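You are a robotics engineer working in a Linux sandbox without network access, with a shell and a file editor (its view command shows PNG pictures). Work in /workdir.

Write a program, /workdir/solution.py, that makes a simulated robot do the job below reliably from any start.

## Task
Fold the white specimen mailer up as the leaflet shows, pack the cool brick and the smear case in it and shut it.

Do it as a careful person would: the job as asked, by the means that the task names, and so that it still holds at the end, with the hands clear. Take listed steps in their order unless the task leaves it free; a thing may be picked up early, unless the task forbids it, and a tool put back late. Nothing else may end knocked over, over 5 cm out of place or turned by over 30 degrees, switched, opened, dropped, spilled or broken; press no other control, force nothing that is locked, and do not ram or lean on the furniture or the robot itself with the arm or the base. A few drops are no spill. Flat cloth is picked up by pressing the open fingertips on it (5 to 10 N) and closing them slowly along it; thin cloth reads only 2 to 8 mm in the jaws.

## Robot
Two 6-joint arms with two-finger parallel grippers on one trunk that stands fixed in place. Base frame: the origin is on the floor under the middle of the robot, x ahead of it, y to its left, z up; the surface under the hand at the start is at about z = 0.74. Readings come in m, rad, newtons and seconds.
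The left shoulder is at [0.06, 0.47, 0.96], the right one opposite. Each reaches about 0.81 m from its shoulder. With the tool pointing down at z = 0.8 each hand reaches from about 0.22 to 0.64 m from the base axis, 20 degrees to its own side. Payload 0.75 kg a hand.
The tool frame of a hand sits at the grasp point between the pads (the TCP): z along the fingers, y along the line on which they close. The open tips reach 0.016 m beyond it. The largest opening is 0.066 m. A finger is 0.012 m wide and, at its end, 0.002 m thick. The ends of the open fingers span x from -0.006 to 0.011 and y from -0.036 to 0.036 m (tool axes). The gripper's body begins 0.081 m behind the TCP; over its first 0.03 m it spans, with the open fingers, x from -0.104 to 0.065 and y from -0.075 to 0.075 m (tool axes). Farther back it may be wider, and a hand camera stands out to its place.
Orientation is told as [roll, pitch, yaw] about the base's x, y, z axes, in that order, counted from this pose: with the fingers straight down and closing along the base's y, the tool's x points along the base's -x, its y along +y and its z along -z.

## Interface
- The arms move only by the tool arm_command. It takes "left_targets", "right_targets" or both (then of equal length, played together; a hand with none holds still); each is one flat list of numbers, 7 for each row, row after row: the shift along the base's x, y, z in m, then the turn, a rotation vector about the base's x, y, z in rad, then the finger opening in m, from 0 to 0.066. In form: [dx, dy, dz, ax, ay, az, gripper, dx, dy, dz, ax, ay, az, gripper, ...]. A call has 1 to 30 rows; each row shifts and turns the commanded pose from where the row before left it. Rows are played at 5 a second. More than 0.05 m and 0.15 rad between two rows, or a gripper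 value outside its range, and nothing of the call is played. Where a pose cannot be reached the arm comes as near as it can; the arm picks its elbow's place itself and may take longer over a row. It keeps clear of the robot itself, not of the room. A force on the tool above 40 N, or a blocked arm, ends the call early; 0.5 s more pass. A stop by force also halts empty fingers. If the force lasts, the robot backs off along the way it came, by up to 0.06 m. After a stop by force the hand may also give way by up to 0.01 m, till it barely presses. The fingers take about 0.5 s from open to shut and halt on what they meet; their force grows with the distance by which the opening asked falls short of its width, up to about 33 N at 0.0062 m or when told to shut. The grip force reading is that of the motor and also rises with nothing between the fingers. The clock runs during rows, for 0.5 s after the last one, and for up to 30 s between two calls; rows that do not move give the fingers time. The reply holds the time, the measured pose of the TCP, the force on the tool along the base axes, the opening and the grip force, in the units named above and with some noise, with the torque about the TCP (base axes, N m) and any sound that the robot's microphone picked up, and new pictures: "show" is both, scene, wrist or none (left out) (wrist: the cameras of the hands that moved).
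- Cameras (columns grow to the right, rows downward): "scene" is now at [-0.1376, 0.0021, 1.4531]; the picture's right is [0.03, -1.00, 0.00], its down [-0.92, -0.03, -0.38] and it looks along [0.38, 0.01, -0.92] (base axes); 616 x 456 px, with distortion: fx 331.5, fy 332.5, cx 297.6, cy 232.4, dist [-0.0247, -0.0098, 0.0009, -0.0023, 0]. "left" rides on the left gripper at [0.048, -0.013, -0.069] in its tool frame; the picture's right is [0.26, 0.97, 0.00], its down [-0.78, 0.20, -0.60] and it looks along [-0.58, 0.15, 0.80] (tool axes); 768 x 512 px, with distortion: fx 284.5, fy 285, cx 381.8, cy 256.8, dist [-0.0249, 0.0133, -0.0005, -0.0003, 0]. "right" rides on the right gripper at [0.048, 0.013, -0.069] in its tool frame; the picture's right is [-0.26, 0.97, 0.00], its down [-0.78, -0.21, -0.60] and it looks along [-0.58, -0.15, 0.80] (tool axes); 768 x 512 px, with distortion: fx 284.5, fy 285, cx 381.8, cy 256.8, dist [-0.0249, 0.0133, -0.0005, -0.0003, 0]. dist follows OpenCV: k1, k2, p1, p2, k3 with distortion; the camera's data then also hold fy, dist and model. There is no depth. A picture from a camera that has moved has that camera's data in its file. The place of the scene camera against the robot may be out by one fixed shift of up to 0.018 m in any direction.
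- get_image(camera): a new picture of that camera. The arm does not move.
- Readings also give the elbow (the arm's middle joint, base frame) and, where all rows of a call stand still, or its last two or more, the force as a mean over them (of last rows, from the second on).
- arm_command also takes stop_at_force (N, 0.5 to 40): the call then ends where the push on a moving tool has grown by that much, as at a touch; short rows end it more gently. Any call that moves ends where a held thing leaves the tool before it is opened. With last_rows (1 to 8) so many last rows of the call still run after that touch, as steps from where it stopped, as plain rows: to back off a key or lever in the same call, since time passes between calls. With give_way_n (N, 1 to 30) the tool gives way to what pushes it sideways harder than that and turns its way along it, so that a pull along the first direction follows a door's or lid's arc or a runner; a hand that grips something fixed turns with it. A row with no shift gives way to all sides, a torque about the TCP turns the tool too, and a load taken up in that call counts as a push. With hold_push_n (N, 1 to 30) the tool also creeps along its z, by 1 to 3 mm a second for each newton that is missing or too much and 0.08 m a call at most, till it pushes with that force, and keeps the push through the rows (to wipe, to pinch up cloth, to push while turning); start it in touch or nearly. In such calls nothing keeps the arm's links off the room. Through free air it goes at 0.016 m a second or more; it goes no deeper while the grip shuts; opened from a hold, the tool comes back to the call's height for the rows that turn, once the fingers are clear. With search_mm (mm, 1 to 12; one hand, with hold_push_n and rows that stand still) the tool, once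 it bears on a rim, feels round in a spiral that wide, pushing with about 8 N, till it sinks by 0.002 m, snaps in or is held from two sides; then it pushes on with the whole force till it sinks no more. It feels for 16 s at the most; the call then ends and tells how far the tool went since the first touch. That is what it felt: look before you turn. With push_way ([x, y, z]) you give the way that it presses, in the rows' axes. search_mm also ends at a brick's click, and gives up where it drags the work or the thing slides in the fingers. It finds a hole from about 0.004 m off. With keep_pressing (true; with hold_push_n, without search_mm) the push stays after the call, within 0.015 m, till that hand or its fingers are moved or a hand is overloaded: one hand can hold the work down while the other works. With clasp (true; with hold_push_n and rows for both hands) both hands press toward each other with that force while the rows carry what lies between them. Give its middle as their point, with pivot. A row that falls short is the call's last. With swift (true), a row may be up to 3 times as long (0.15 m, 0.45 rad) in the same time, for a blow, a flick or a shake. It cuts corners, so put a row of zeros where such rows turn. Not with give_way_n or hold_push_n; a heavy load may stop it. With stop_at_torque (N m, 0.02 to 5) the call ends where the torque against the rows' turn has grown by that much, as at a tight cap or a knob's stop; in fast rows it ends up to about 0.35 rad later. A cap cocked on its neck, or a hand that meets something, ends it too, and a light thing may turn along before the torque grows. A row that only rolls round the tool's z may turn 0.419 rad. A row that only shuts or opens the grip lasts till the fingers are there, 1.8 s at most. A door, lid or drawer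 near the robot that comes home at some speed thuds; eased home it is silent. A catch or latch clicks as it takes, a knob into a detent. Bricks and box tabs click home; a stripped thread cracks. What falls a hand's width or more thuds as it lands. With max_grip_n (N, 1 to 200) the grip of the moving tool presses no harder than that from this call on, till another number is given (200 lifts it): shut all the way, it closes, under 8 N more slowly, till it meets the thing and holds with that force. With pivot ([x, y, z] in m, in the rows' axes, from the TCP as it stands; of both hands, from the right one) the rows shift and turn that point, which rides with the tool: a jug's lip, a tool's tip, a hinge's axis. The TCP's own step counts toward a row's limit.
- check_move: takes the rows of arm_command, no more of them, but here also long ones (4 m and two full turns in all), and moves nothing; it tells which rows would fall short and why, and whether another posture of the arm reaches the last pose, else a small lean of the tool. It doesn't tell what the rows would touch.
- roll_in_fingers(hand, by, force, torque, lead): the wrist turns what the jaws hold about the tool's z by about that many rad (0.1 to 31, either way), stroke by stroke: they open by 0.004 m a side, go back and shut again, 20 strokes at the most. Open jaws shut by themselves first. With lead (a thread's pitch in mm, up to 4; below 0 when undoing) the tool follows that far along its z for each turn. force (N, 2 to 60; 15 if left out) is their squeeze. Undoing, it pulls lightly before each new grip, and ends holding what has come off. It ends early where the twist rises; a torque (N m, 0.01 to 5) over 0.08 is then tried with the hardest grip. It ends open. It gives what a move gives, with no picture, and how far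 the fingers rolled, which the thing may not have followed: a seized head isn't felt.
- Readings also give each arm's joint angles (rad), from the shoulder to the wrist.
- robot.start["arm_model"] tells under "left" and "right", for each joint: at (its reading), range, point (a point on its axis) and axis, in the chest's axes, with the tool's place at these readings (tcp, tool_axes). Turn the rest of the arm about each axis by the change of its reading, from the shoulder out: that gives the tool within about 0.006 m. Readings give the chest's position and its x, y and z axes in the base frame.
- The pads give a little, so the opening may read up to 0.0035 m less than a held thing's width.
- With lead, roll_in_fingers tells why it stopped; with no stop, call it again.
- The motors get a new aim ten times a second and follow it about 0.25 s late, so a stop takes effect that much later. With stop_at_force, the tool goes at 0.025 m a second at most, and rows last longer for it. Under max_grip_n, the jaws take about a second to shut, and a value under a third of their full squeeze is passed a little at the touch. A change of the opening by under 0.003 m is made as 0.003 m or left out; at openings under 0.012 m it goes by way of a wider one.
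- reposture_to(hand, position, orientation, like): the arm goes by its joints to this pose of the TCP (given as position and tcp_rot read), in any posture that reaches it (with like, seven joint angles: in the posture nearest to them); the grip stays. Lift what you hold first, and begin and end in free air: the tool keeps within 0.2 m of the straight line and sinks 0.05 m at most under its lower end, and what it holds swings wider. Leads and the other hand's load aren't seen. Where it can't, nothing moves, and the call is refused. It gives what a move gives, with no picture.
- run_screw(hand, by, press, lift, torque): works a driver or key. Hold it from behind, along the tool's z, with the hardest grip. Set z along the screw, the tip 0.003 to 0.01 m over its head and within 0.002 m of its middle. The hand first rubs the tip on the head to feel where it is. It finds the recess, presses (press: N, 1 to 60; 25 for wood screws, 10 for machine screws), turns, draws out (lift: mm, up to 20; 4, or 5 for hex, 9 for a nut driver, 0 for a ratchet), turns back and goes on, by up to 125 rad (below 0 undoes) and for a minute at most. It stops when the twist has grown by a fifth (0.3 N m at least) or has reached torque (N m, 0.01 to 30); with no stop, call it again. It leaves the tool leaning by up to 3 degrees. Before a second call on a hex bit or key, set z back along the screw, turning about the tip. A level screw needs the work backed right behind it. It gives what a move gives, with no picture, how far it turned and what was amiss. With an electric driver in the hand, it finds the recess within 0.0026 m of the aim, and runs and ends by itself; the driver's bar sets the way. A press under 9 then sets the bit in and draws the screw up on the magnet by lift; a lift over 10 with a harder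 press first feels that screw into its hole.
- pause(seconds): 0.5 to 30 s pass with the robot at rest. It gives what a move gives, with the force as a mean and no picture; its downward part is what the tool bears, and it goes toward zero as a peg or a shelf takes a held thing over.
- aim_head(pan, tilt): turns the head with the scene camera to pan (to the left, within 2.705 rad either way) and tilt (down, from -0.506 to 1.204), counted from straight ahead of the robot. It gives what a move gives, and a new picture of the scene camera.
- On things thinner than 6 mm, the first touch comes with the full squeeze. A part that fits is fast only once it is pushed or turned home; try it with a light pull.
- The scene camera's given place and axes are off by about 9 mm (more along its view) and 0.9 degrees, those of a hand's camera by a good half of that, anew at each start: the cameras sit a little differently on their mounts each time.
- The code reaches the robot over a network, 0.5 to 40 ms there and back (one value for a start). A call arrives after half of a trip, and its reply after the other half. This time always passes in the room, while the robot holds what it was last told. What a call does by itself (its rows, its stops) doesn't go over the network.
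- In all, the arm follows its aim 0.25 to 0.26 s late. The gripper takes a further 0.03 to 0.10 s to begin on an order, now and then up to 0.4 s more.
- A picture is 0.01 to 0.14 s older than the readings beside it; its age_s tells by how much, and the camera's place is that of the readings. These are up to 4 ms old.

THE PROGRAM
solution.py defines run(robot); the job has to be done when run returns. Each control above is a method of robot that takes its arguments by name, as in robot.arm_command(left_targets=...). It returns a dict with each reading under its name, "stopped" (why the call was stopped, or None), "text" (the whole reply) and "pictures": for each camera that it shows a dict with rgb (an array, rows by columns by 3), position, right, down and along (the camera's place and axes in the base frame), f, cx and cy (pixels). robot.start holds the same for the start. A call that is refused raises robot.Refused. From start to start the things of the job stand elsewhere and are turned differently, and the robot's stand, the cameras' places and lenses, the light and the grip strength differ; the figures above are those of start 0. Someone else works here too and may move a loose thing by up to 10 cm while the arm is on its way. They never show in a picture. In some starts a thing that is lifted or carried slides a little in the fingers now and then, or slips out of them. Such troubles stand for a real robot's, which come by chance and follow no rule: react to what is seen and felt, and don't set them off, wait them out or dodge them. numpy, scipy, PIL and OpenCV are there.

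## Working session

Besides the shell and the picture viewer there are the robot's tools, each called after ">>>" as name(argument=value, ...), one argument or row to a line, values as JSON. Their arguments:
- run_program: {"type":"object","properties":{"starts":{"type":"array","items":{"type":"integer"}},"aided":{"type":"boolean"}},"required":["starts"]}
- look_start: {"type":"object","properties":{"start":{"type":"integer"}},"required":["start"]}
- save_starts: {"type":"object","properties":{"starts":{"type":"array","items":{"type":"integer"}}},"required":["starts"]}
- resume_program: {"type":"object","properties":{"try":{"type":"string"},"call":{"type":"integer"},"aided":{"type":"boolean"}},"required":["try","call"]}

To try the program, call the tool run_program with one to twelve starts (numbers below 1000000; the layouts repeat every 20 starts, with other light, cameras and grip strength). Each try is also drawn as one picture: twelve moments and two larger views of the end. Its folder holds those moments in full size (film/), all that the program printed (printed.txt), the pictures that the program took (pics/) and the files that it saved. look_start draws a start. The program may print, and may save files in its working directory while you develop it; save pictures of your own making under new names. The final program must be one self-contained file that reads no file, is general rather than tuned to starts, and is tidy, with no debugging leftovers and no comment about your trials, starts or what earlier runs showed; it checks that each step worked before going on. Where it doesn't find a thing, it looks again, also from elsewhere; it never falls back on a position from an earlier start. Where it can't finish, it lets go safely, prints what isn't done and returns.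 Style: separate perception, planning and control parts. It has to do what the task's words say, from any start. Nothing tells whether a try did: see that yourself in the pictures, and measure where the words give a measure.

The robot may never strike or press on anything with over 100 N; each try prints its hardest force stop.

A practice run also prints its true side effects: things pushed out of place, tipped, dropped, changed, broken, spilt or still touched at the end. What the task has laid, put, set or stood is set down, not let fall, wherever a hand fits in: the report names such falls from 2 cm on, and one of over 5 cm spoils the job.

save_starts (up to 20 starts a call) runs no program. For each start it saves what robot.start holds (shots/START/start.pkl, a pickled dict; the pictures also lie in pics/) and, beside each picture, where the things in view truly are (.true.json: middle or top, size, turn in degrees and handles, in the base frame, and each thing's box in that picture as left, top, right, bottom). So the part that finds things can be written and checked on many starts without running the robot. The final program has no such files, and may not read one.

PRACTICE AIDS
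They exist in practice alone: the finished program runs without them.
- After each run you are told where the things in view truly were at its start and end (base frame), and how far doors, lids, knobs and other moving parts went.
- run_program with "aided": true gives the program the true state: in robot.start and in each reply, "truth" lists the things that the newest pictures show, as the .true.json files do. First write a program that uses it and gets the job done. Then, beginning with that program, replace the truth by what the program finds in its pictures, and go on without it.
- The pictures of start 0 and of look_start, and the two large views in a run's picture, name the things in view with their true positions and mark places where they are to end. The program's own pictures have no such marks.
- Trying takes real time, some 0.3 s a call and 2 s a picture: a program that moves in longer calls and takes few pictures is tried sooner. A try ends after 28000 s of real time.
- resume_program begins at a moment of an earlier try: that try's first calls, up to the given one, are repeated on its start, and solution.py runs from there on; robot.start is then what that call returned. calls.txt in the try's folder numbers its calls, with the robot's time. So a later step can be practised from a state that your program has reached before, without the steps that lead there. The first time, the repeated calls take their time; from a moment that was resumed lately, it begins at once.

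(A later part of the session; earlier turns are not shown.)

View /tmp/a.png

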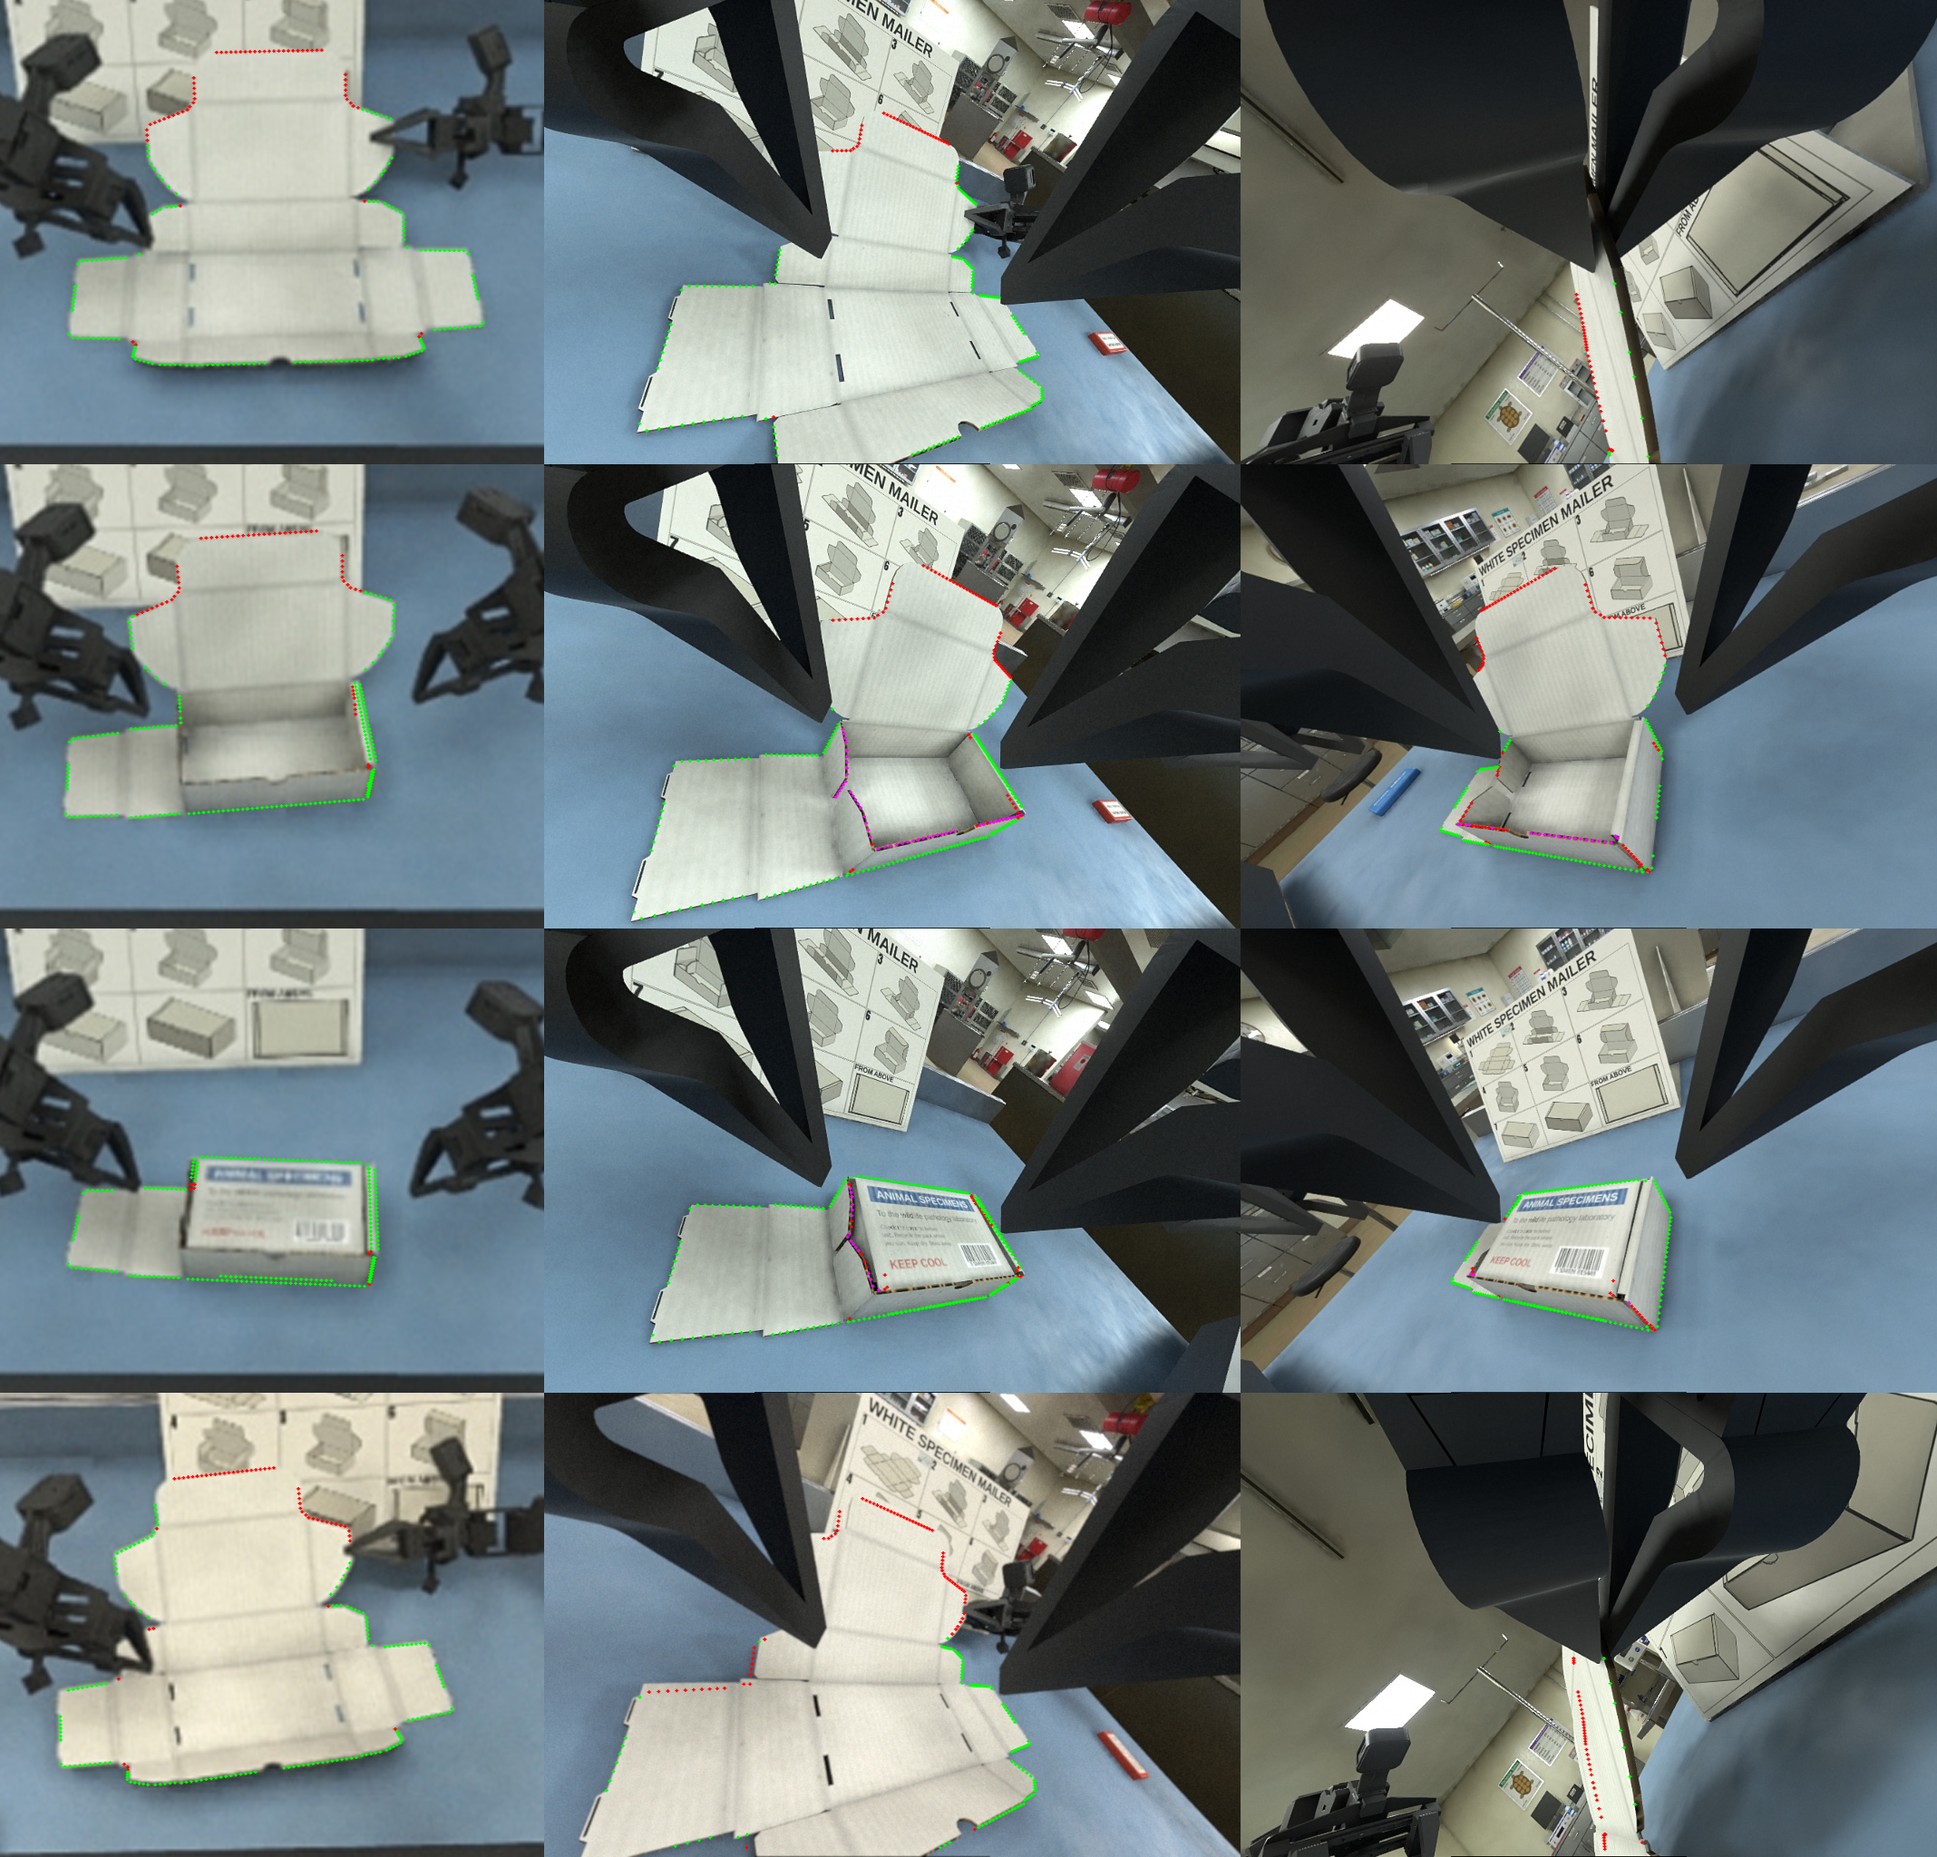

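```bash
cd /workdir && wc -l src/*.py dev/*.py && cat src/a_geometry.py
```

```text
   341 src/a_geometry.py
   256 src/b_perception.py
   179 src/b_track.py
   227 src/c_control.py
   205 src/d_plan.py
   139 src/e_job.py
   492 src/f_fold.py
    20 dev/base0.py
    14 dev/cam0.py
    66 dev/clear.py
    79 dev/dry.py
    67 dev/fit0.py
    16 dev/kin0.py
    33 dev/kin1.py
   163 dev/lib.py
    12 dev/log.py
    14 dev/rec.py
    12 dev/sheet.py
    11 dev/vt.py
  2346 total
"""Folds the specimen mailer, packs the cool brick and the smear case, and shuts the lid."""
import re
from functools import cached_property, lru_cache

import cv2
import numpy as np
from scipy.optimize import least_squares
from scipy.spatial import ConvexHull
from scipy.spatial.transform import Rotation

# ======================================================================================
# Geometry: frames, the arms, the hands and the mailer
# ======================================================================================

MM = 0.001
HANDS = ("left", "right")
SIDE = {"left": 1, "right": -1}
OTHER = {"left": "right", "right": "left"}
TABLE_Z = 0.74
OPEN = 0.066
TIP = np.array([3.5 * MM, 0, 16.5 * MM])
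TIP_EDGES, TIP_THICKNESS = (-2 * MM, 9 * MM), 1.5 * MM


class Unfinished(Exception):
    """A step of the job could not be done."""


def mm(*values):
    return np.array(values, float) * MM


def rot_x(a):
    c, s = np.cos(a), np.sin(a)
    return np.array([[1.0, 0, 0], [0, c, -s], [0, s, c]])


def rot_y(a):
    c, s = np.cos(a), np.sin(a)
    return np.array([[c, 0, s], [0, 1.0, 0], [-s, 0, c]])


def rot_z(a):
    c, s = np.cos(a), np.sin(a)
    return np.array([[c, -s, 0], [s, c, 0], [0, 0, 1.0]])


def rot_vec(v):
    return cv2.Rodrigues(np.asarray(v, float))[0]


def vec_rot(matrix):
    return Rotation.from_matrix(matrix).as_rotvec()


def unit(v):
    v = np.asarray(v, float)
    return v / np.linalg.norm(v)


def dots(a, b):
    return (a * b).sum(-1)


def wrap(angle):
    return (angle + np.pi) % (2 * np.pi) - np.pi


class Pose:
    """A rigid placement: rotation matrix R and position p."""

    def __init__(self, p=(0, 0, 0), R=None):
        self.p = np.array(p, float)
        self.R = np.eye(3) if R is None else np.array(R, float)

    def __matmul__(self, other):
        if isinstance(other, Pose):
            return Pose(self.p + self.R @ other.p, self.R @ other.R)
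        return np.asarray(other, float) @ self.R.T + self.p

    def inverse(self):
        return Pose(-self.R.T @ self.p, self.R.T)

    def shifted(self, by):
        return Pose(self.p + by, self.R)

    def toward(self, other, share):
        turn = vec_rot(other.R @ self.R.T)
        return Pose(self.p + share * (other.p - self.p), rot_vec(share * turn) @ self.R)

    def gap(self, other):
        """Distance and angle to another pose."""
        return np.linalg.norm(other.p - self.p), np.linalg.norm(vec_rot(other.R @ self.R.T))


def nudge(six):
    """The small pose change given by a rotation vector and a shift."""
    return Pose(six[3:6], rot_vec(six[:3]))


def table_pose(x, y, yaw, z=TABLE_Z):
    return Pose((x, y, z), rot_z(yaw))


def yaw_of(pose):
    return np.arctan2(pose.R[1, 0], pose.R[0, 0])


# ---- the arms ----

FINGERS_DOWN = np.diag([-1.0, 1.0, -1.0])
UPPER_ARM, FOREARM, WRIST_TO_TCP = np.array([0.05955, 0, 0.3]), 0.3, 0.2
JOINT_RANGE = np.array([[-3.054, 3.054], [-1.815, 1.221], [0.035, 3.106],
                        [-3.054, 3.054], [-1.832, 2.199], [-3.054, 3.054]])


def shoulder(hand):
    return np.array([0.06, 0.47 * SIDE[hand], 0.96])


def arm_chain(hand, q):
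    """Tool pose, and a point on each joint's axis with that axis, at joint angles q."""
    s = -SIDE[hand]
    waist = rot_z(s * q[0])
    upper = waist @ rot_y(q[1])
    fore = upper @ rot_y(q[2])
    rolled = fore @ rot_z(s * q[3])
    tool = rolled @ rot_y(q[4]) @ rot_z(s * q[5])
    root = shoulder(hand)
    elbow = root + upper @ UPPER_ARM
    wrist = elbow + FOREARM * fore[:, 2]
    points = np.array([root, root, elbow, wrist, wrist, wrist])
    axes = np.array([(0, 0, s), waist[:, 1], waist[:, 1], s * fore[:, 2], rolled[:, 1], s * tool[:, 2]])
    return Pose(wrist + WRIST_TO_TCP * tool[:, 2], tool), points, axes


def forward(hand, q):
    return arm_chain(hand, q)[0]


def inverse(hand, pose, like=None):
    """Elbow-up joint angles for a tool pose, with the wrist posture nearest to `like`; None if too far."""
    s = -SIDE[hand]
    wrist = pose.p - WRIST_TO_TCP * pose.R[:, 2] - shoulder(hand)
    upper, bend = np.linalg.norm(UPPER_ARM), np.arctan2(UPPER_ARM[0], UPPER_ARM[2])
    cosine = (wrist @ wrist - upper ** 2 - FOREARM ** 2) / (2 * upper * FOREARM)
    if abs(cosine) > 1:
        return None
    heading, elbow = np.arctan2(wrist[1], wrist[0]), np.arccos(cosine)
    lift = (np.arctan2(np.hypot(wrist[0], wrist[1]), wrist[2]) - bend
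            - np.arctan2(FOREARM * np.sin(elbow), upper + FOREARM * cosine))
    rest = (rot_z(heading) @ rot_y(lift + elbow + bend)).T @ pose.R
    roll, pitch = np.arctan2(rest[1, 2], rest[0, 2]), np.arccos(np.clip(rest[2, 2], -1, 1))
    spin = np.arctan2(rest[2, 1], -rest[2, 0])
    plain = np.array([s * heading, lift, elbow + bend, s * roll, pitch, s * spin])
    if like is None:
        return plain
    flipped = np.r_[plain[:3], wrap(plain[3] + np.pi), -pitch, wrap(plain[5] + np.pi)]
    return min(plain, flipped, key=lambda q: np.abs(q - like).sum())


def joint_margin(q):
    return min((q - JOINT_RANGE[:, 0]).min(), (JOINT_RANGE[:, 1] - q).min())


def weight_torques(hand, q):
    """Rough torque of the arm's own weight about each joint."""
    tool, points, axes = arm_chain(hand, q)
    lumps = ((0.8, (points[1] + points[2]) / 2, 1), (0.9, (points[2] + points[4]) / 2, 2),
             (0.9, (points[4] + tool.p) / 2, 5))
    torques = np.zeros(6)
    for mass, centre, last in lumps:
        arm = centre - points[:last + 1]
        torques[:last + 1] += 9.8 * mass * (arm[:, 0] * axes[:last + 1, 1] - arm[:, 1] * axes[:last + 1, 0])
    return torques


def jacobian(hand, q, point=(0, 0, 0)):
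    """Speed of a point of the tool (three rows) and turn of the tool (three rows) for each joint."""
    tool, points, axes = arm_chain(hand, q)
    return np.vstack([np.cross(axes, tool @ point - points).T, axes.T])


# ---- the hands ----

class Solid:
    """A convex part of the hand, spanned by boxes that are given as ranges of x, y and z in mm."""

    def __init__(self, *boxes):
        corners = mm(*[(a, b, c) for x, y, z in boxes for a in x for b in y for c in z])
        hull = ConvexHull(corners)
        self.planes = np.unique(hull.equations.round(7), axis=0)
        edges = {tuple(sorted(face[[k, k - 1]])) for face in hull.simplices for k in range(3)}
        skin = np.vstack([np.linspace(corners[a], corners[b], int(np.linalg.norm(corners[a] - corners[b]) / 0.025) + 2)
                          for a, b in edges])
        self.skin = np.unique(skin.round(4), axis=0)

    def distances(self, points):
        return (points @ self.planes[:, :3].T + self.planes[:, 3]).max(1)

    def hides(self, eye, points):
        outside = self.planes[:, :3] @ eye + self.planes[:, 3]
        rate = (points - eye) @ self.planes[:, :3].T + 1e-12
        entry, leaving = np.where(rate < 0, -outside / rate, 0).max(1), np.where(rate > 0, -outside / rate, 1).min(1)
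        return (entry < leaving) & (outside.max() > 2 * MM)

    def last_exit(self, points, way):
        """How far the points must go that way till the last of them has left the solid."""
        rate = self.planes[:, :3] @ way + 1e-9
        crossing = -(points @ self.planes[:, :3].T + self.planes[:, 3]) / rate
        entry, leaving = crossing[:, rate < 0].max(1), crossing[:, rate > 0].min(1)
        return leaving[entry < leaving].max(initial=0.0)


@lru_cache(None)
def hand_solids(hand, opening_mm):
    half, lens = opening_mm / 2, -13 * SIDE[hand]
    sections = (((-2, 9), 2, 16.5), ((-17, 17), 20, -20), ((-24, 25), 30, -40), ((-25, 25), 40, -81))
    fingers = [Solid(*[(x, (s * half, s * (half + thick)), (z,)) for x, thick, z in sections]) for s in (1, -1)]
    return fingers + [Solid(((-35, 22), (-75, 75), (-81, -120))),
                      Solid(((-120, -57), (-21, 21), (-87, -135)), ((-30,), (-21, 21), (-100, -135))),
                      Solid(((36, 65), (lens - 16, lens + 16), (-62, -110)), ((20,), (lens - 16, lens + 16), (-81, -110))),
                      Solid(((-38, 38), (-38, 38), (-120, -235)))]


def hand_skin(hand, tool, opening):
    return tool @ np.vstack([solid.skin for solid in hand_solids(hand, round(opening / MM))])


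# ---- the mailer: u runs from the front wall to the lid, v to the left, w up ----

CARD = 2.8 * MM
BASE_U, BASE_V = 56.5 * MM, 98.2 * MM
EAR_V, TOP_V, INNER_V, INNER_END = 94.8 * MM, 156.4 * MM, 163.1 * MM, 220.4 * MM
LID_U, TUCK_U, TUCK_END, WING_V = 114.4 * MM, 224.4 * MM, 276.9 * MM, 87.2 * MM


class Panel:
    """One flat piece of the blank: its outline (mm), and the crease that joins it to its parent."""

    def __init__(self, parent, pivot, axis, outline):
        self.parent = parent
        self.pivot = np.array([pivot[0], pivot[1], CARD / 2])
        self.axis = np.array([axis[0], axis[1], 0.0])
        points = np.array(outline, float) * MM
        ahead = np.roll(points, -1, 0)
        anticlockwise = (points[:, 0] * ahead[:, 1] - points[:, 1] * ahead[:, 0]).sum() > 0
        self.outline = points if anticlockwise else points[::-1]


def blank_panels():
    def both_sides(half):
        return half + [(u, -v) for u, v in half[::-1]]

    def both_ends(half):
        return half + [(-u, v) for u, v in half[::-1]]

    ear = [(59.5, 94.8), (59.5, 144.3), (63.5, 148.2), (96.7, 148.2), (110.8, 123.1), (112.6, 94.8)]
    wing = [(117.2, 87.2), (118.8, 96), (122.6, 104), (129, 112), (137.8, 120), (149.6, 128.4),
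            (163.7, 136.6), (200.9, 136.6), (218.4, 87.2)]
    panels = {
        "base": Panel(None, (0, 0), (1, 0), both_sides([(-56.5, 98.2), (56.5, 98.2)])),
        "front": Panel("base", (-BASE_U, 0), (0, 1), both_sides(
            [(-104.2, 3), (-107.5, 8.3), (-114.7, 11), (-114.7, 96.3), (-56.5, 96.3)])),
        "back": Panel("base", (BASE_U, 0), (0, -1), both_sides([(56.5, 96.3), (114.4, 96.3)])),
        "lid": Panel("back", (LID_U, 0), (0, -1), both_sides([(114.4, 88.3), (224.4, 88.3)])),
        "tuck": Panel("lid", (TUCK_U, 0), (0, -1), both_sides(
            [(224.4, 82.7), (255, 82.7), (263.5, 81), (270.5, 76.3), (275.2, 69.3), (276.9, 61)])),
    }
    for side, s in SIDE.items():
        def add(name, parent, v, outline):
            panels[f"{side} {name}"] = Panel(parent, (0, s * v), (s, 0), [(a, s * b) for a, b in outline])

        add("front ear", "front", EAR_V, [(-u, v) for u, v in ear])
        add("back ear", "back", EAR_V, ear)
        add("wing", "lid", WING_V, wing)
        add("outer", "base", BASE_V, both_ends([(58, 98.2), (58, 156.4)]))
        add("top", f"{side} outer", TOP_V, both_ends([(54, 156.4), (54, 163.1)]))
        add("inner", f"{side} top", INNER_V, both_ends([(54, 163.1), (50.8, 220.4)]))
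    return panels


PANELS = blank_panels()
CREASES = [name for name in PANELS if name != "base"]


def panel_poses(angles):
    """Where each panel is in the mailer's frame, for crease angles in degrees (flat where not given)."""
    poses = {"base": Pose()}
    for name in CREASES:
        panel = PANELS[name]
        turn = rot_vec(panel.axis * np.radians(angles.get(name, 0.0)))
        poses[name] = poses[panel.parent] @ Pose(panel.pivot - turn @ panel.pivot, turn)
    return poses


def inside_polygon(outline, points):
    a, b = outline[None], np.roll(outline, -1, 0)[None]
    x, y = points[:, :1], points[:, 1:2]
    straddles = (a[..., 1] > y) != (b[..., 1] > y)
    crossing = a[..., 0] + (y - a[..., 1]) * (b[..., 0] - a[..., 0]) / (b[..., 1] - a[..., 1] + 1e-12)
    return (straddles & (x < crossing)).sum(1) % 2 == 1


@lru_cache(None)
def panel_points(name):
    """Points spread over a panel and along its outline, halfway through the card."""
    outline = PANELS[name].outline
    low, high = outline.min(0) + 5 * MM, outline.max(0)
    grid = np.mgrid[low[0]:high[0]:12 * MM, low[1]:high[1]:12 * MM].reshape(2, -1).T
    rim = [np.linspace(a, b, int(np.linalg.norm(b - a) / (6 * MM)) + 2)[1:]
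           for a, b in zip(outline, np.roll(outline, -1, 0))]
    points = np.vstack([grid[inside_polygon(outline, grid)], *rim])
    return np.c_[points, np.full(len(points), CARD / 2)]


class Mailer:
    """The mailer's pose on the table and the angles of its creases."""

    def __init__(self, pose, angles=None):
        self.pose = pose
        self.angles = {**dict.fromkeys(CREASES, 0.0), **(angles or {})}

    def bent(self, angles):
        return Mailer(self.pose, {**self.angles, **angles})

    def panels(self):
        return {name: self.pose @ pose for name, pose in panel_poses(self.angles).items()}

    def points(self):
        return np.vstack([pose @ panel_points(name) for name, pose in self.panels().items()])


class Item:
    """A flat block to be packed; the x axis of its pose runs along its length."""

    def __init__(self, name, size):
        self.name, self.size, self.pose = name, size, None

    def points(self):
        return self.pose @ (np.mgrid[-0.5:0.5:9j, -0.5:0.5:5j, 1:1:1j].reshape(3, -1).T * self.size)
```

```bash
cd /workdir && cat src/b_perception.py src/b_track.py
```

```text
# ======================================================================================
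# Perception
# ======================================================================================

class View:
    """One picture with its lens, and the pose of its camera as read and as now believed."""

    def __init__(self, camera, picture, joints=None, tool=None):
        self.camera, self.joints = camera, joints
        self.focal = np.array([picture["f"], picture.get("fy", picture["f"])], float)
        self.centre = np.array([picture["cx"], picture["cy"]], float)
        self.dist = np.array(picture.get("dist", np.zeros(5)), float)
        axes = np.array([picture["right"], picture["down"], picture["along"]], float).T
        self.read = Pose(picture["position"], Rotation.from_matrix(axes).as_matrix())
        self.mount = None if tool is None else tool.inverse() @ self.read
        self.pose = self.expected = self.read
        self.hands = {}
        self.raw = np.asarray(picture["rgb"])

    @cached_property
    def rgb(self):
        return cv2.GaussianBlur(self.raw.astype(np.float32), (0, 0), 0.7)

    @cached_property
    def tints(self):
        """The warmth of the table and of white card in this picture."""
        spots = np.mgrid[0.2:0.65:60j, -0.45:0.45:120j, TABLE_Z:TABLE_Z:1j].reshape(3, -1).T
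        colours = sample(self.rgb, self.project(spots)[None])[0]
        return tints(colours)

    def whiteness(self, rgb):
        """The brightness of card; it falls to nothing on the blue table and on brown cut edges."""
        table, card = np.exp(self.tints)
        red, blue = rgb[..., 0], rgb[..., 2]
        return np.maximum(np.minimum((red - table * blue) / max(card - table, 0.15), 2 * blue - red / card), 0)

    def shows(self, points):
        """Which points are in the picture and not behind a hand."""
        pixels, local = self.project(points), self.pose.inverse() @ points
        seen = ((pixels > 8) & (pixels < np.array(self.raw.shape[1::-1]) - 8)).all(1)
        seen &= np.linalg.norm(local[:, :2], axis=1) < 1.7 * local[:, 2]
        for hand, (tool, opening) in self.hands.items():
            eye, local = tool.inverse() @ self.expected.p, tool.inverse() @ points
            for solid in hand_solids(hand, round(opening / MM)):
                seen &= ~solid.hides(eye, local)
        return seen

    def project(self, points, pose=None):
        pose = pose or self.pose
        local = (points - pose.p) @ pose.R
        depth = np.maximum(local[..., 2], 1e-3)
        x, y = local[..., 0] / depth, local[..., 1] / depth
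        k1, k2, p1, p2, k3 = self.dist
        r2 = np.minimum(x * x + y * y, 3.0)
        radial = 1 + r2 * (k1 + r2 * (k2 + r2 * k3))
        bent = np.stack([x * radial + 2 * p1 * x * y + p2 * (r2 + 2 * x * x),
                         y * radial + p1 * (r2 + 2 * y * y) + 2 * p2 * x * y], -1)
        return bent * self.focal + self.centre

    def rays(self, pixels):
        lens = np.array([[self.focal[0], 0, self.centre[0]], [0, self.focal[1], self.centre[1]], [0, 0, 1]])
        flat = cv2.undistortPoints(np.asarray(pixels, float).reshape(-1, 1, 2), lens, self.dist)[:, 0]
        return np.c_[flat, np.ones(len(flat))] @ self.pose.R.T

    def on_level(self, pixels, z):
        rays = self.rays(pixels)
        return self.pose.p + rays * ((z - self.pose.p[2]) / rays[:, 2])[:, None]

    def top_view(self, frame, us, vs, height):
        """The picture as laid on a plane of `frame`; rows run along u, columns along v."""
        u, v = np.meshgrid(us, vs, indexing="ij")
        return sample(self.rgb, self.project(frame @ np.stack([u, v, np.full_like(u, height)], -1)))


def sample(image, pixels):
    grid = np.clip(pixels, -50, 5000).astype(np.float32)
    return cv2.remap(image, grid[..., 0], grid[..., 1], cv2.INTER_LINEAR, borderMode=cv2.BORDER_CONSTANT)


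def warmth(rgb):
    """Red against blue: about 0 on card, clearly negative on the table, whatever the shade."""
    return np.log((rgb[..., 0] + 6) / (rgb[..., 2] + 6))


def tints(rgb):
    """The warmth of the table and of card, among colours that hold both."""
    grey, warm = rgb.mean(-1), warmth(rgb)
    lit = grey >= 0.42 * np.percentile(grey, 97)
    return np.percentile(warm[lit], 25), np.median(warm[rgb[..., 0] >= np.percentile(rgb[..., 0], 97)])


def card_or_table(rgb):
    """+1 where a top view shows card, -1 where it shows the table, 0 elsewhere."""
    grey, warm = rgb.mean(-1), warmth(rgb)
    lit = grey > 0.42 * np.percentile(grey, 97)
    if lit.sum() < 50:
        return np.zeros(grey.shape, np.float32)
    cold, white = np.percentile(warm[lit], 15), np.median(warm[rgb[..., 0] >= np.percentile(rgb[..., 0], 96)])
    split = (cold + white) / 2
    return (lit * np.where(warm > split, 1.0 * (warm < white + 0.2), -1.0)).astype(np.float32)


def match_blank(view, frame, reach, turns, scales=(1.0,)):
    """Best match of the flat blank's shape near `frame`: (score, shift u, shift v, turn, scale)."""
    cell, half = 4 * MM, 0.32
    grid = np.arange(-half - reach, half + reach, cell)
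    seen = card_or_table(view.top_view(frame, grid, grid, CARD))
    size = int(2 * half / cell)
    best = (-np.inf,)
    for scale in scales:
        for turn in turns:
            shape = np.zeros((size, size), np.uint8)
            for panel in PANELS.values():
                corners = (panel.outline @ rot_z(turn)[:2, :2].T * scale + half) / cell
                cv2.fillPoly(shape, [np.round(corners[:, ::-1] * 16).astype(np.int32)], 1, shift=4)
            template = 2 * shape.astype(np.float32) - cv2.dilate(shape, np.ones((11, 11), np.uint8))
            _, top, _, (column, row) = cv2.minMaxLoc(cv2.matchTemplate(seen, template, cv2.TM_CCORR))
            score = top / np.abs(template).sum() * scale
            if score > best[0]:
                best = (score, row * cell - reach, column * cell - reach, turn, scale)
    return best


def rim_samples(step=4 * MM):
    """Points along the free rim of each panel in the flat blank, with the outward direction."""
    samples = {}
    for name, panel in PANELS.items():
        found = []
        for a, b in zip(panel.outline, np.roll(panel.outline, -1, 0)):
            length = np.linalg.norm(b - a)
            if length < 9 * MM:
                continue
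            count = max(1, int((length - 3 * MM) / step))
            along = (b - a) / length
            for distance in 1.5 * MM + (np.arange(count) + 0.5) / count * (length - 3 * MM):
                found.append(np.r_[a + distance * along, along[1], -along[0]])
        samples[name] = np.array(found).reshape(-1, 4)
    return samples


def flat_rim():
    """The flat blank's outer rim: points on its upper face, and outward directions."""
    rim = np.vstack(list(rim_samples().values()))
    covered = np.zeros(len(rim), bool)
    for panel in PANELS.values():
        covered |= inside_polygon(panel.outline, rim[:, :2] + 6 * MM * rim[:, 2:])
    rim = rim[~covered]
    return np.c_[rim[:, :2], np.full(len(rim), CARD)], np.c_[rim[:, 2:], np.zeros(len(rim))]


FLAT_RIM, FLAT_OUTWARD = flat_rim()


def image_normals(view, points, along, outward, pose=None):
    """Pixels of edge points and the edge's outward unit normal in the picture."""
    pixels = view.project(points, pose)
    tangent = view.project(points + MM * along, pose) - pixels
    normals = tangent[:, ::-1] * (1, -1) / (np.linalg.norm(tangent, axis=1, keepdims=True) + 1e-9)
    sense = np.sign(((view.project(points + MM * outward, pose) - pixels) * normals).sum(1))
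    return pixels, normals * sense[:, None]


def strongest_step(strength, allowed, offsets, radius):
    """For each row of a profile, the offset of its best allowed peak, and that peak's height."""
    rows = np.arange(len(strength))
    peaks = np.zeros(strength.shape, bool)
    peaks[:, 1:-1] = (strength[:, 1:-1] >= strength[:, :-2]) & (strength[:, 1:-1] >= strength[:, 2:])
    score = strength * (peaks & allowed) * np.exp(-0.5 * (offsets / radius) ** 2)
    k = np.clip(score.argmax(1), 1, len(offsets) - 2)
    a, b, c = strength[rows, k - 1], strength[rows, k], strength[rows, k + 1]
    fine = np.clip(0.5 * (a - c) / np.minimum(a - 2 * b + c, -1e-3), -1, 1)
    return offsets[k] + fine * (offsets[1] - offsets[0]), b * (score[rows, k] > 0)


def card_edges(rgb, pixels, normals, radius):
    """Finds the step from card to table along each normal: the pixels, and which were found."""
    offsets = np.arange(-radius - 5, radius + 5.01, 0.5)
    profile = sample(rgb, pixels[:, None] + offsets[None, :, None] * normals[:, None])
    inner, outer = profile[:, 4:-16], profile[:, 20:]
    strength = profile[:, 9:-11, 0] - profile[:, 11:-9, 0]
    allowed = ((warmth(inner) - warmth(outer) > 0.2) & (inner[..., 0] > 1.25 * outer[..., 0])
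               & (outer[..., 2] > 0.42 * inner[..., 2]))
    offset, height = strongest_step(strength, allowed, offsets[10:-10], radius)
    return pixels + offset[:, None] * normals, height > 5


class Sighting:
    """The flat blank's rim as found in one view, and the camera's pose against the blank."""

    def __init__(self, view, blank):
        self.view = view
        _, du, dv, turn, scale = match_blank(view, blank, 0.12, np.radians(np.arange(-9, 9.1, 3)), (0.93, 1.0, 1.07))
        relative = (blank @ table_pose(du, dv, turn, 0)).inverse() @ view.pose
        self.camera = Pose(relative.p / scale, relative.R)
        rgb, along = view.rgb, np.cross((0, 0, 1), FLAT_OUTWARD)
        for radius in (20, 12, 8, 5, 3, 3):
            pixels, normals = image_normals(view, FLAT_RIM, along, FLAT_OUTWARD, self.camera)
            found, ok = card_edges(rgb, pixels, normals, radius)
            self.points, self.pixels, self.normals = FLAT_RIM[ok], found[ok], normals[ok]
            fit = least_squares(
                lambda x: np.r_[self.misfit(self.camera @ nudge(x)), radius * x[:3], 10 * radius * x[3:]],
                np.zeros(6), loss="cauchy", f_scale=max(0.4, radius / 6), x_scale=0.01, max_nfev=15)
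            self.camera = self.camera @ nudge(fit.x)
        misfit = self.misfit(self.camera)
        close = np.abs(misfit) < 0.7
        self.good = close.sum() > max(90, 0.75 * len(misfit))
        slopes = np.array([(self.misfit(self.camera @ nudge(1e-5 * e)) - misfit)[close] / 1e-5 for e in np.eye(6)])
        doubt = np.linalg.inv(slopes @ slopes.T / 0.7 ** 2 + np.eye(6)) + np.diag([0.0012] * 3 + [0.0003] * 3) ** 2
        self.weights = np.linalg.cholesky(np.linalg.inv(doubt)).T

    def misfit(self, camera):
        return ((self.view.project(self.points, camera) - self.pixels) * self.normals).sum(1)

    def disagreement(self, camera):
        """How far another camera pose is from the sighted one, in units of what is to be expected."""
        change = self.camera.inverse() @ camera
        return self.weights @ np.r_[cv2.Rodrigues(change.R)[0][:, 0], change.p]


class Calibration:
    """What the readings miss: each arm's joint offsets, and how each camera sits on its mount."""

    SPREAD = np.r_[[0.03, 0.015, 0.015, 0.06, 0.06, 0.06], [0.007] * 3, [0.004] * 3]

    def __init__(self):
        self.values = {"left": np.zeros(12), "right": np.zeros(12), "scene": np.zeros(6)}

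    def offsets(self, hand):
        return self.values[hand][:6]

    def camera_pose(self, view, values=None):
        own = (values or self.values)[view.camera]
        if view.camera == "scene":
            return view.read @ nudge(own)
        return forward(view.camera, view.joints + own[:6]) @ view.mount @ nudge(own[6:])

    def solve(self, sightings, blank):
        """Fits it all to sightings of the blank lying still: the blank's pose, and each sighting's strain."""
        def unpack(x):
            return {"left": x[:12], "right": x[12:24], "scene": x[24:30]}, blank @ table_pose(*x[30:34])

        def strains(x):
            values, pose = unpack(x)
            return np.array([s.disagreement(pose.inverse() @ self.camera_pose(s.view, values)) for s in sightings])

        spread = np.r_[self.SPREAD, self.SPREAD, [0.015] * 3, [0.012] * 3, 0.05, 0.05, 0.1, 0.0005]
        x, trust = np.zeros(len(spread)), np.ones(len(sightings))
        for _ in range(4):
            x = least_squares(lambda y: np.r_[(strains(y) * trust[:, None]).ravel(), y / spread], x,
                              x_scale=spread, max_nfev=8).x
            strain = np.sqrt((strains(x) ** 2).mean(1))
            trust = 1 / np.sqrt(1 + (strain / 1.5) ** 2)
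        self.values, pose = unpack(x)
        return pose, strain


# ---- following the mailer while it is folded ----

def lineage(name):
    return [] if name == "base" else [name] + lineage(PANELS[name].parent)


def edge_samples():
    """Points on all cut edges and creases: their panel's number, place, outward direction, and whether cut."""
    rows = []
    for number, (name, rim) in enumerate(rim_samples(5 * MM).items()):
        beyond = rim[:, :2] + 2.5 * MM * rim[:, 2:]
        joined = {other: inside_polygon(panel.outline, beyond) for other, panel in PANELS.items()}
        to_child = np.any([joined[other] & (PANELS[other].parent == name) for other in PANELS], 0)
        cut = ~joined.get(PANELS[name].parent, to_child)
        tab = cut & name.endswith("inner") & (np.abs(rim[:, 3]) > 0.9) & (np.abs(np.abs(rim[:, 0]) - 0.03) < 0.014)
        rows.append(np.c_[np.full(len(rim), number), rim, cut][~to_child & ~tab])
    rows = np.vstack(rows)
    level = np.zeros(len(rows))
    return rows[:, 0].astype(int), np.c_[rows[:, 1:3], level + CARD / 2], np.c_[rows[:, 3:5], level], rows[:, 5] > 0


EDGE_PANEL, EDGE_PLACE, EDGE_OUTWARD, EDGE_CUT = edge_samples()
EDGE_TURNS_WITH = {crease: np.array([crease in lineage(name) for name in PANELS])[EDGE_PANEL] for crease in CREASES}


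def card_depth(panels, eye, rays):
    """How far along each unit ray from `eye` the nearest panel lies."""
    depth = np.full(len(rays), np.inf)
    for name, pose in panels.items():
        start, ways, outline = pose.inverse() @ eye, rays @ pose.R, PANELS[name].outline
        distance = (CARD / 2 - start[2]) / (ways[:, 2] + 1e-12)
        spots = start[:2] + distance[:, None] * ways[:, :2]
        hit = (distance > 0) & (distance < depth) & ((spots > outline.min(0)) & (spots < outline.max(0))).all(1)
        hit[hit] = inside_polygon(outline, spots[hit])
        depth[hit] = distance[hit]
    return depth


class Edges:
    """The mailer's edges that a view should show: brown lines amid card, and steps from card to the background."""

    def __init__(self, view, mailer, chosen=slice(None)):
        self.view, panels, eye = view, mailer.panels(), view.pose.p
        numbers = np.arange(len(EDGE_PANEL))[chosen]
        cut = EDGE_CUT[numbers]
        R = np.array([pose.R for pose in panels.values()])[EDGE_PANEL[numbers]]
        middle = np.array([pose.p for pose in panels.values()])[EDGE_PANEL[numbers]]
        middle += np.einsum("nij,nj->ni", R, EDGE_PLACE[numbers])
        outward = np.einsum("nij,nj->ni", R, EDGE_OUTWARD[numbers])
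        distance = np.linalg.norm(middle - eye, axis=1, keepdims=True)
        sight, pixel = (middle - eye) / distance, distance / view.focal[0]
        facing = -R[:, :, 2] * np.sign(dots(R[:, :, 2], sight))[:, None]
        along = np.cross(facing, outward)
        across = np.cross(sight, along)
        across /= np.linalg.norm(across, axis=1, keepdims=True)

        beyond = middle + (CARD / 2 + 2.5 * pixel) * across - eye
        behind = card_depth(panels, eye, beyond / np.linalg.norm(beyond, axis=1, keepdims=True))
        line = np.isfinite(behind)
        points = middle + ~line[:, None] * CARD / 2 * np.where(cut[:, None], facing, across)
        pixels, normals = image_normals(view, points, along, across)
        width = cut * np.maximum(dots(view.project(points - CARD * facing) - pixels, normals), 0)
        seen = (np.minimum(card_depth(panels, eye, sight), behind) > distance[:, 0] - 4 * MM) & view.shows(points)
        seen &= ~line | ((width > 1.3) & (behind > distance[:, 0] + 8 * MM))
        self.numbers, self.points, self.pixels, self.normals = numbers[seen], points[seen], pixels[seen], normals[seen]
        self.line, self.width = line[seen], width[seen]

    def search(self, radius):
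        """How far out each edge really lies, in pixels, and which were found."""
        if len(self.pixels) == 0:
            return np.zeros(0), np.zeros(0, bool)
        view, offsets = self.view, np.arange(-radius - 0.5, radius + 0.6, 0.5)
        tangent = self.normals[:, None, ::-1] * (1, -1)

        def colour(shift):
            pixels = self.pixels[:, None] + (offsets + np.reshape(shift, (-1, 1)))[..., None] * self.normals[:, None]
            return sum(sample(view.rgb, pixels + k * tangent) for k in (-2, 0, 2)) / 3

        table, card = view.tints
        inner, outer = view.whiteness(colour(-1)), view.whiteness(colour(1))
        far = colour(self.width + 2.5)
        brown = warmth(colour(self.width / 2)) > card + 0.1
        step = (outer < 0.72 * inner) & (np.abs(warmth(colour(-2.5)) - card) < 0.2)
        step &= ((warmth(far) < (table + card) / 2) & (far[..., 2] > 0.3 * inner)) | (brown & (self.width > 1.5)[:, None])

        flanks = np.minimum(*(view.whiteness(colour(k * (self.width / 2 + 1))) for k in (-1, 1)))
        core = sum(colour(k * self.width / 3) for k in (-1, 0, 1)) / 3
        valley = (view.whiteness(core) < 0.7 * flanks) & (warmth(core) > card + 0.1)

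        line = self.line[:, None]
        strength = np.where(line, flanks - view.whiteness(core), inner - outer)
        offset, height = strongest_step(strength, np.where(line, valley, step), offsets, radius)
        return offset, height > 12

    def support(self, radius):
        """How well each edge is borne out by the picture, from 0 to 1."""
        offset, found = self.search(radius)
        return found * (1 - 0.5 * np.minimum((offset / radius) ** 2, 1))


def evidence(views, mailer, chosen=slice(None), radius=2.0):
    """Edges that are borne out count for a shape of the mailer, those that are missing count against it."""
    return sum((Edges(view, mailer, chosen).support(radius) - 0.3).sum() for view in views)


def scan_crease(views, mailer, crease, reach):
    """The mailer with one crease turned to where the pictures show it."""
    start = mailer.angles[crease]
    turn = max(np.arange(-reach, reach + 1, 3.0), key=lambda turn: evidence(
        views, mailer.bent({crease: start + turn}), EDGE_TURNS_WITH[crease], 3.0) - 0.05 * abs(turn))
    return mailer.bent({crease: start + turn})


def fit_mailer(views, mailer, creases, radii, chosen=slice(None)):
    """Adjusts the mailer's place, the given creases and, a little, the cameras' poses to the edges found."""
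    count = 3 + len(creases)
    spread = np.r_[0.05, 0.05, 0.3, [0.2] * len(creases), np.tile([0.008] * 3 + [0.0015] * 3, len(views))]
    for radius in radii:
        panels, centre = mailer.panels(), mailer.pose.p
        slopes, offsets, strayed = [], [], [np.zeros(count)]
        for k, view in enumerate(views):
            edges = Edges(view, mailer, chosen)
            offset, found = edges.search(max(radius / 2, 2) if view.camera == "scene" else radius)
            points, normals = edges.points[found], edges.normals[found]
            pull = np.stack([dots(view.project(points + 1e-4 * e) - edges.pixels[found], normals) / 1e-4 for e in np.eye(3)], 1)
            moment = np.cross(points - centre, pull)
            rows = np.zeros((len(points), len(spread)))
            rows[:, :3] = np.c_[pull[:, :2], moment[:, 2]]
            for column, crease in enumerate(creases, 3):
                pose, panel = panels[crease], PANELS[crease]
                rows[:, column] = np.cross(points - pose @ panel.pivot, pull) @ (pose.R @ panel.axis)
                rows[:, column] *= EDGE_TURNS_WITH[crease][edges.numbers[found]]
            rows[:, count + 6 * k:count + 6 * k + 6] = -np.c_[moment, pull]
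            moved = view.pose @ view.expected.inverse()
            strayed.append(np.r_[vec_rot(moved.R), moved @ centre - centre])
            slopes.append(rows)
            offsets.append(offset[found])
        slopes, offsets, change = np.vstack(slopes), np.concatenate(offsets), np.zeros(len(spread))
        for scale in np.geomspace(radius, max(radius / 6, 0.5), 6):
            weights = 0.4 / (1 + ((offsets - slopes @ change) / scale) ** 2)
            change = np.linalg.solve(slopes.T * weights @ slopes + np.diag(spread ** -2),
                                     slopes.T @ (weights * offsets) - np.concatenate(strayed) / spread ** 2)
        turned = {crease: mailer.angles[crease] + np.degrees(turn) for crease, turn in zip(creases, change[3:])}
        mailer = Mailer(Pose(centre + (*change[:2], 0), rot_z(change[2]) @ mailer.pose.R), {**mailer.angles, **turned})
        for view, six in zip(views, change[count:].reshape(-1, 6)):
            view.pose = Pose(centre) @ nudge(six) @ Pose(-centre) @ view.pose
    return mailer


def search_mailer(view, mailer, reach, turns):
    """The mailer moved to where its outline against the table fits a view best."""
    table, card = view.tints
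    split, lit = (table + card) / 2, view.rgb.max(-1) > 50
    is_table, is_card = (np.float32(lit & mask) for mask in (warmth(view.rgb) < split, warmth(view.rgb) > split))
    shifts = np.mgrid[-reach:reach + MM:5 * MM, -reach:reach + MM:5 * MM, 0:1].reshape(3, -1).T
    best = (-np.inf, mailer)
    for turn in turns:
        turned = Mailer(mailer.pose @ Pose(R=rot_z(turn)), mailer.angles)
        edges = Edges(view, turned, slice(None, None, 2))
        pixels, out = view.project(edges.points[~edges.line] + shifts[:, None]), 2.5 * edges.normals[~edges.line]
        if pixels.size:
            scores = (sample(is_card, pixels - out) * sample(is_table, pixels + out)).sum(1)
            scores -= 30 * np.linalg.norm(shifts, axis=1) + 3 * abs(turn)
            if scores.max() > best[0]:
                best = (scores.max(), Mailer(turned.pose.shifted(shifts[scores.argmax()]), mailer.angles))
    return best[1]


def track_mailer(views, mailer, creases):
    """Where the mailer is and how the given creases stand, from views of which the first is the scene camera's."""
    mailer = search_mailer(views[0], mailer, 0.12, np.radians(np.arange(-24, 25, 4)))
    mailer = fit_mailer(views[:1], mailer, [], (8, 4))
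    steady = ~np.any([EDGE_TURNS_WITH[crease] for crease in creases] + [np.zeros(len(EDGE_PANEL), bool)], 0)
    mailer = fit_mailer(views, mailer, [], (10, 5), steady)
    for crease in sorted(creases, key=CREASES.index):
        mailer = scan_crease(views, mailer, crease, 30)
    return fit_mailer(views, mailer, creases, (6, 4, 3, 2))
```

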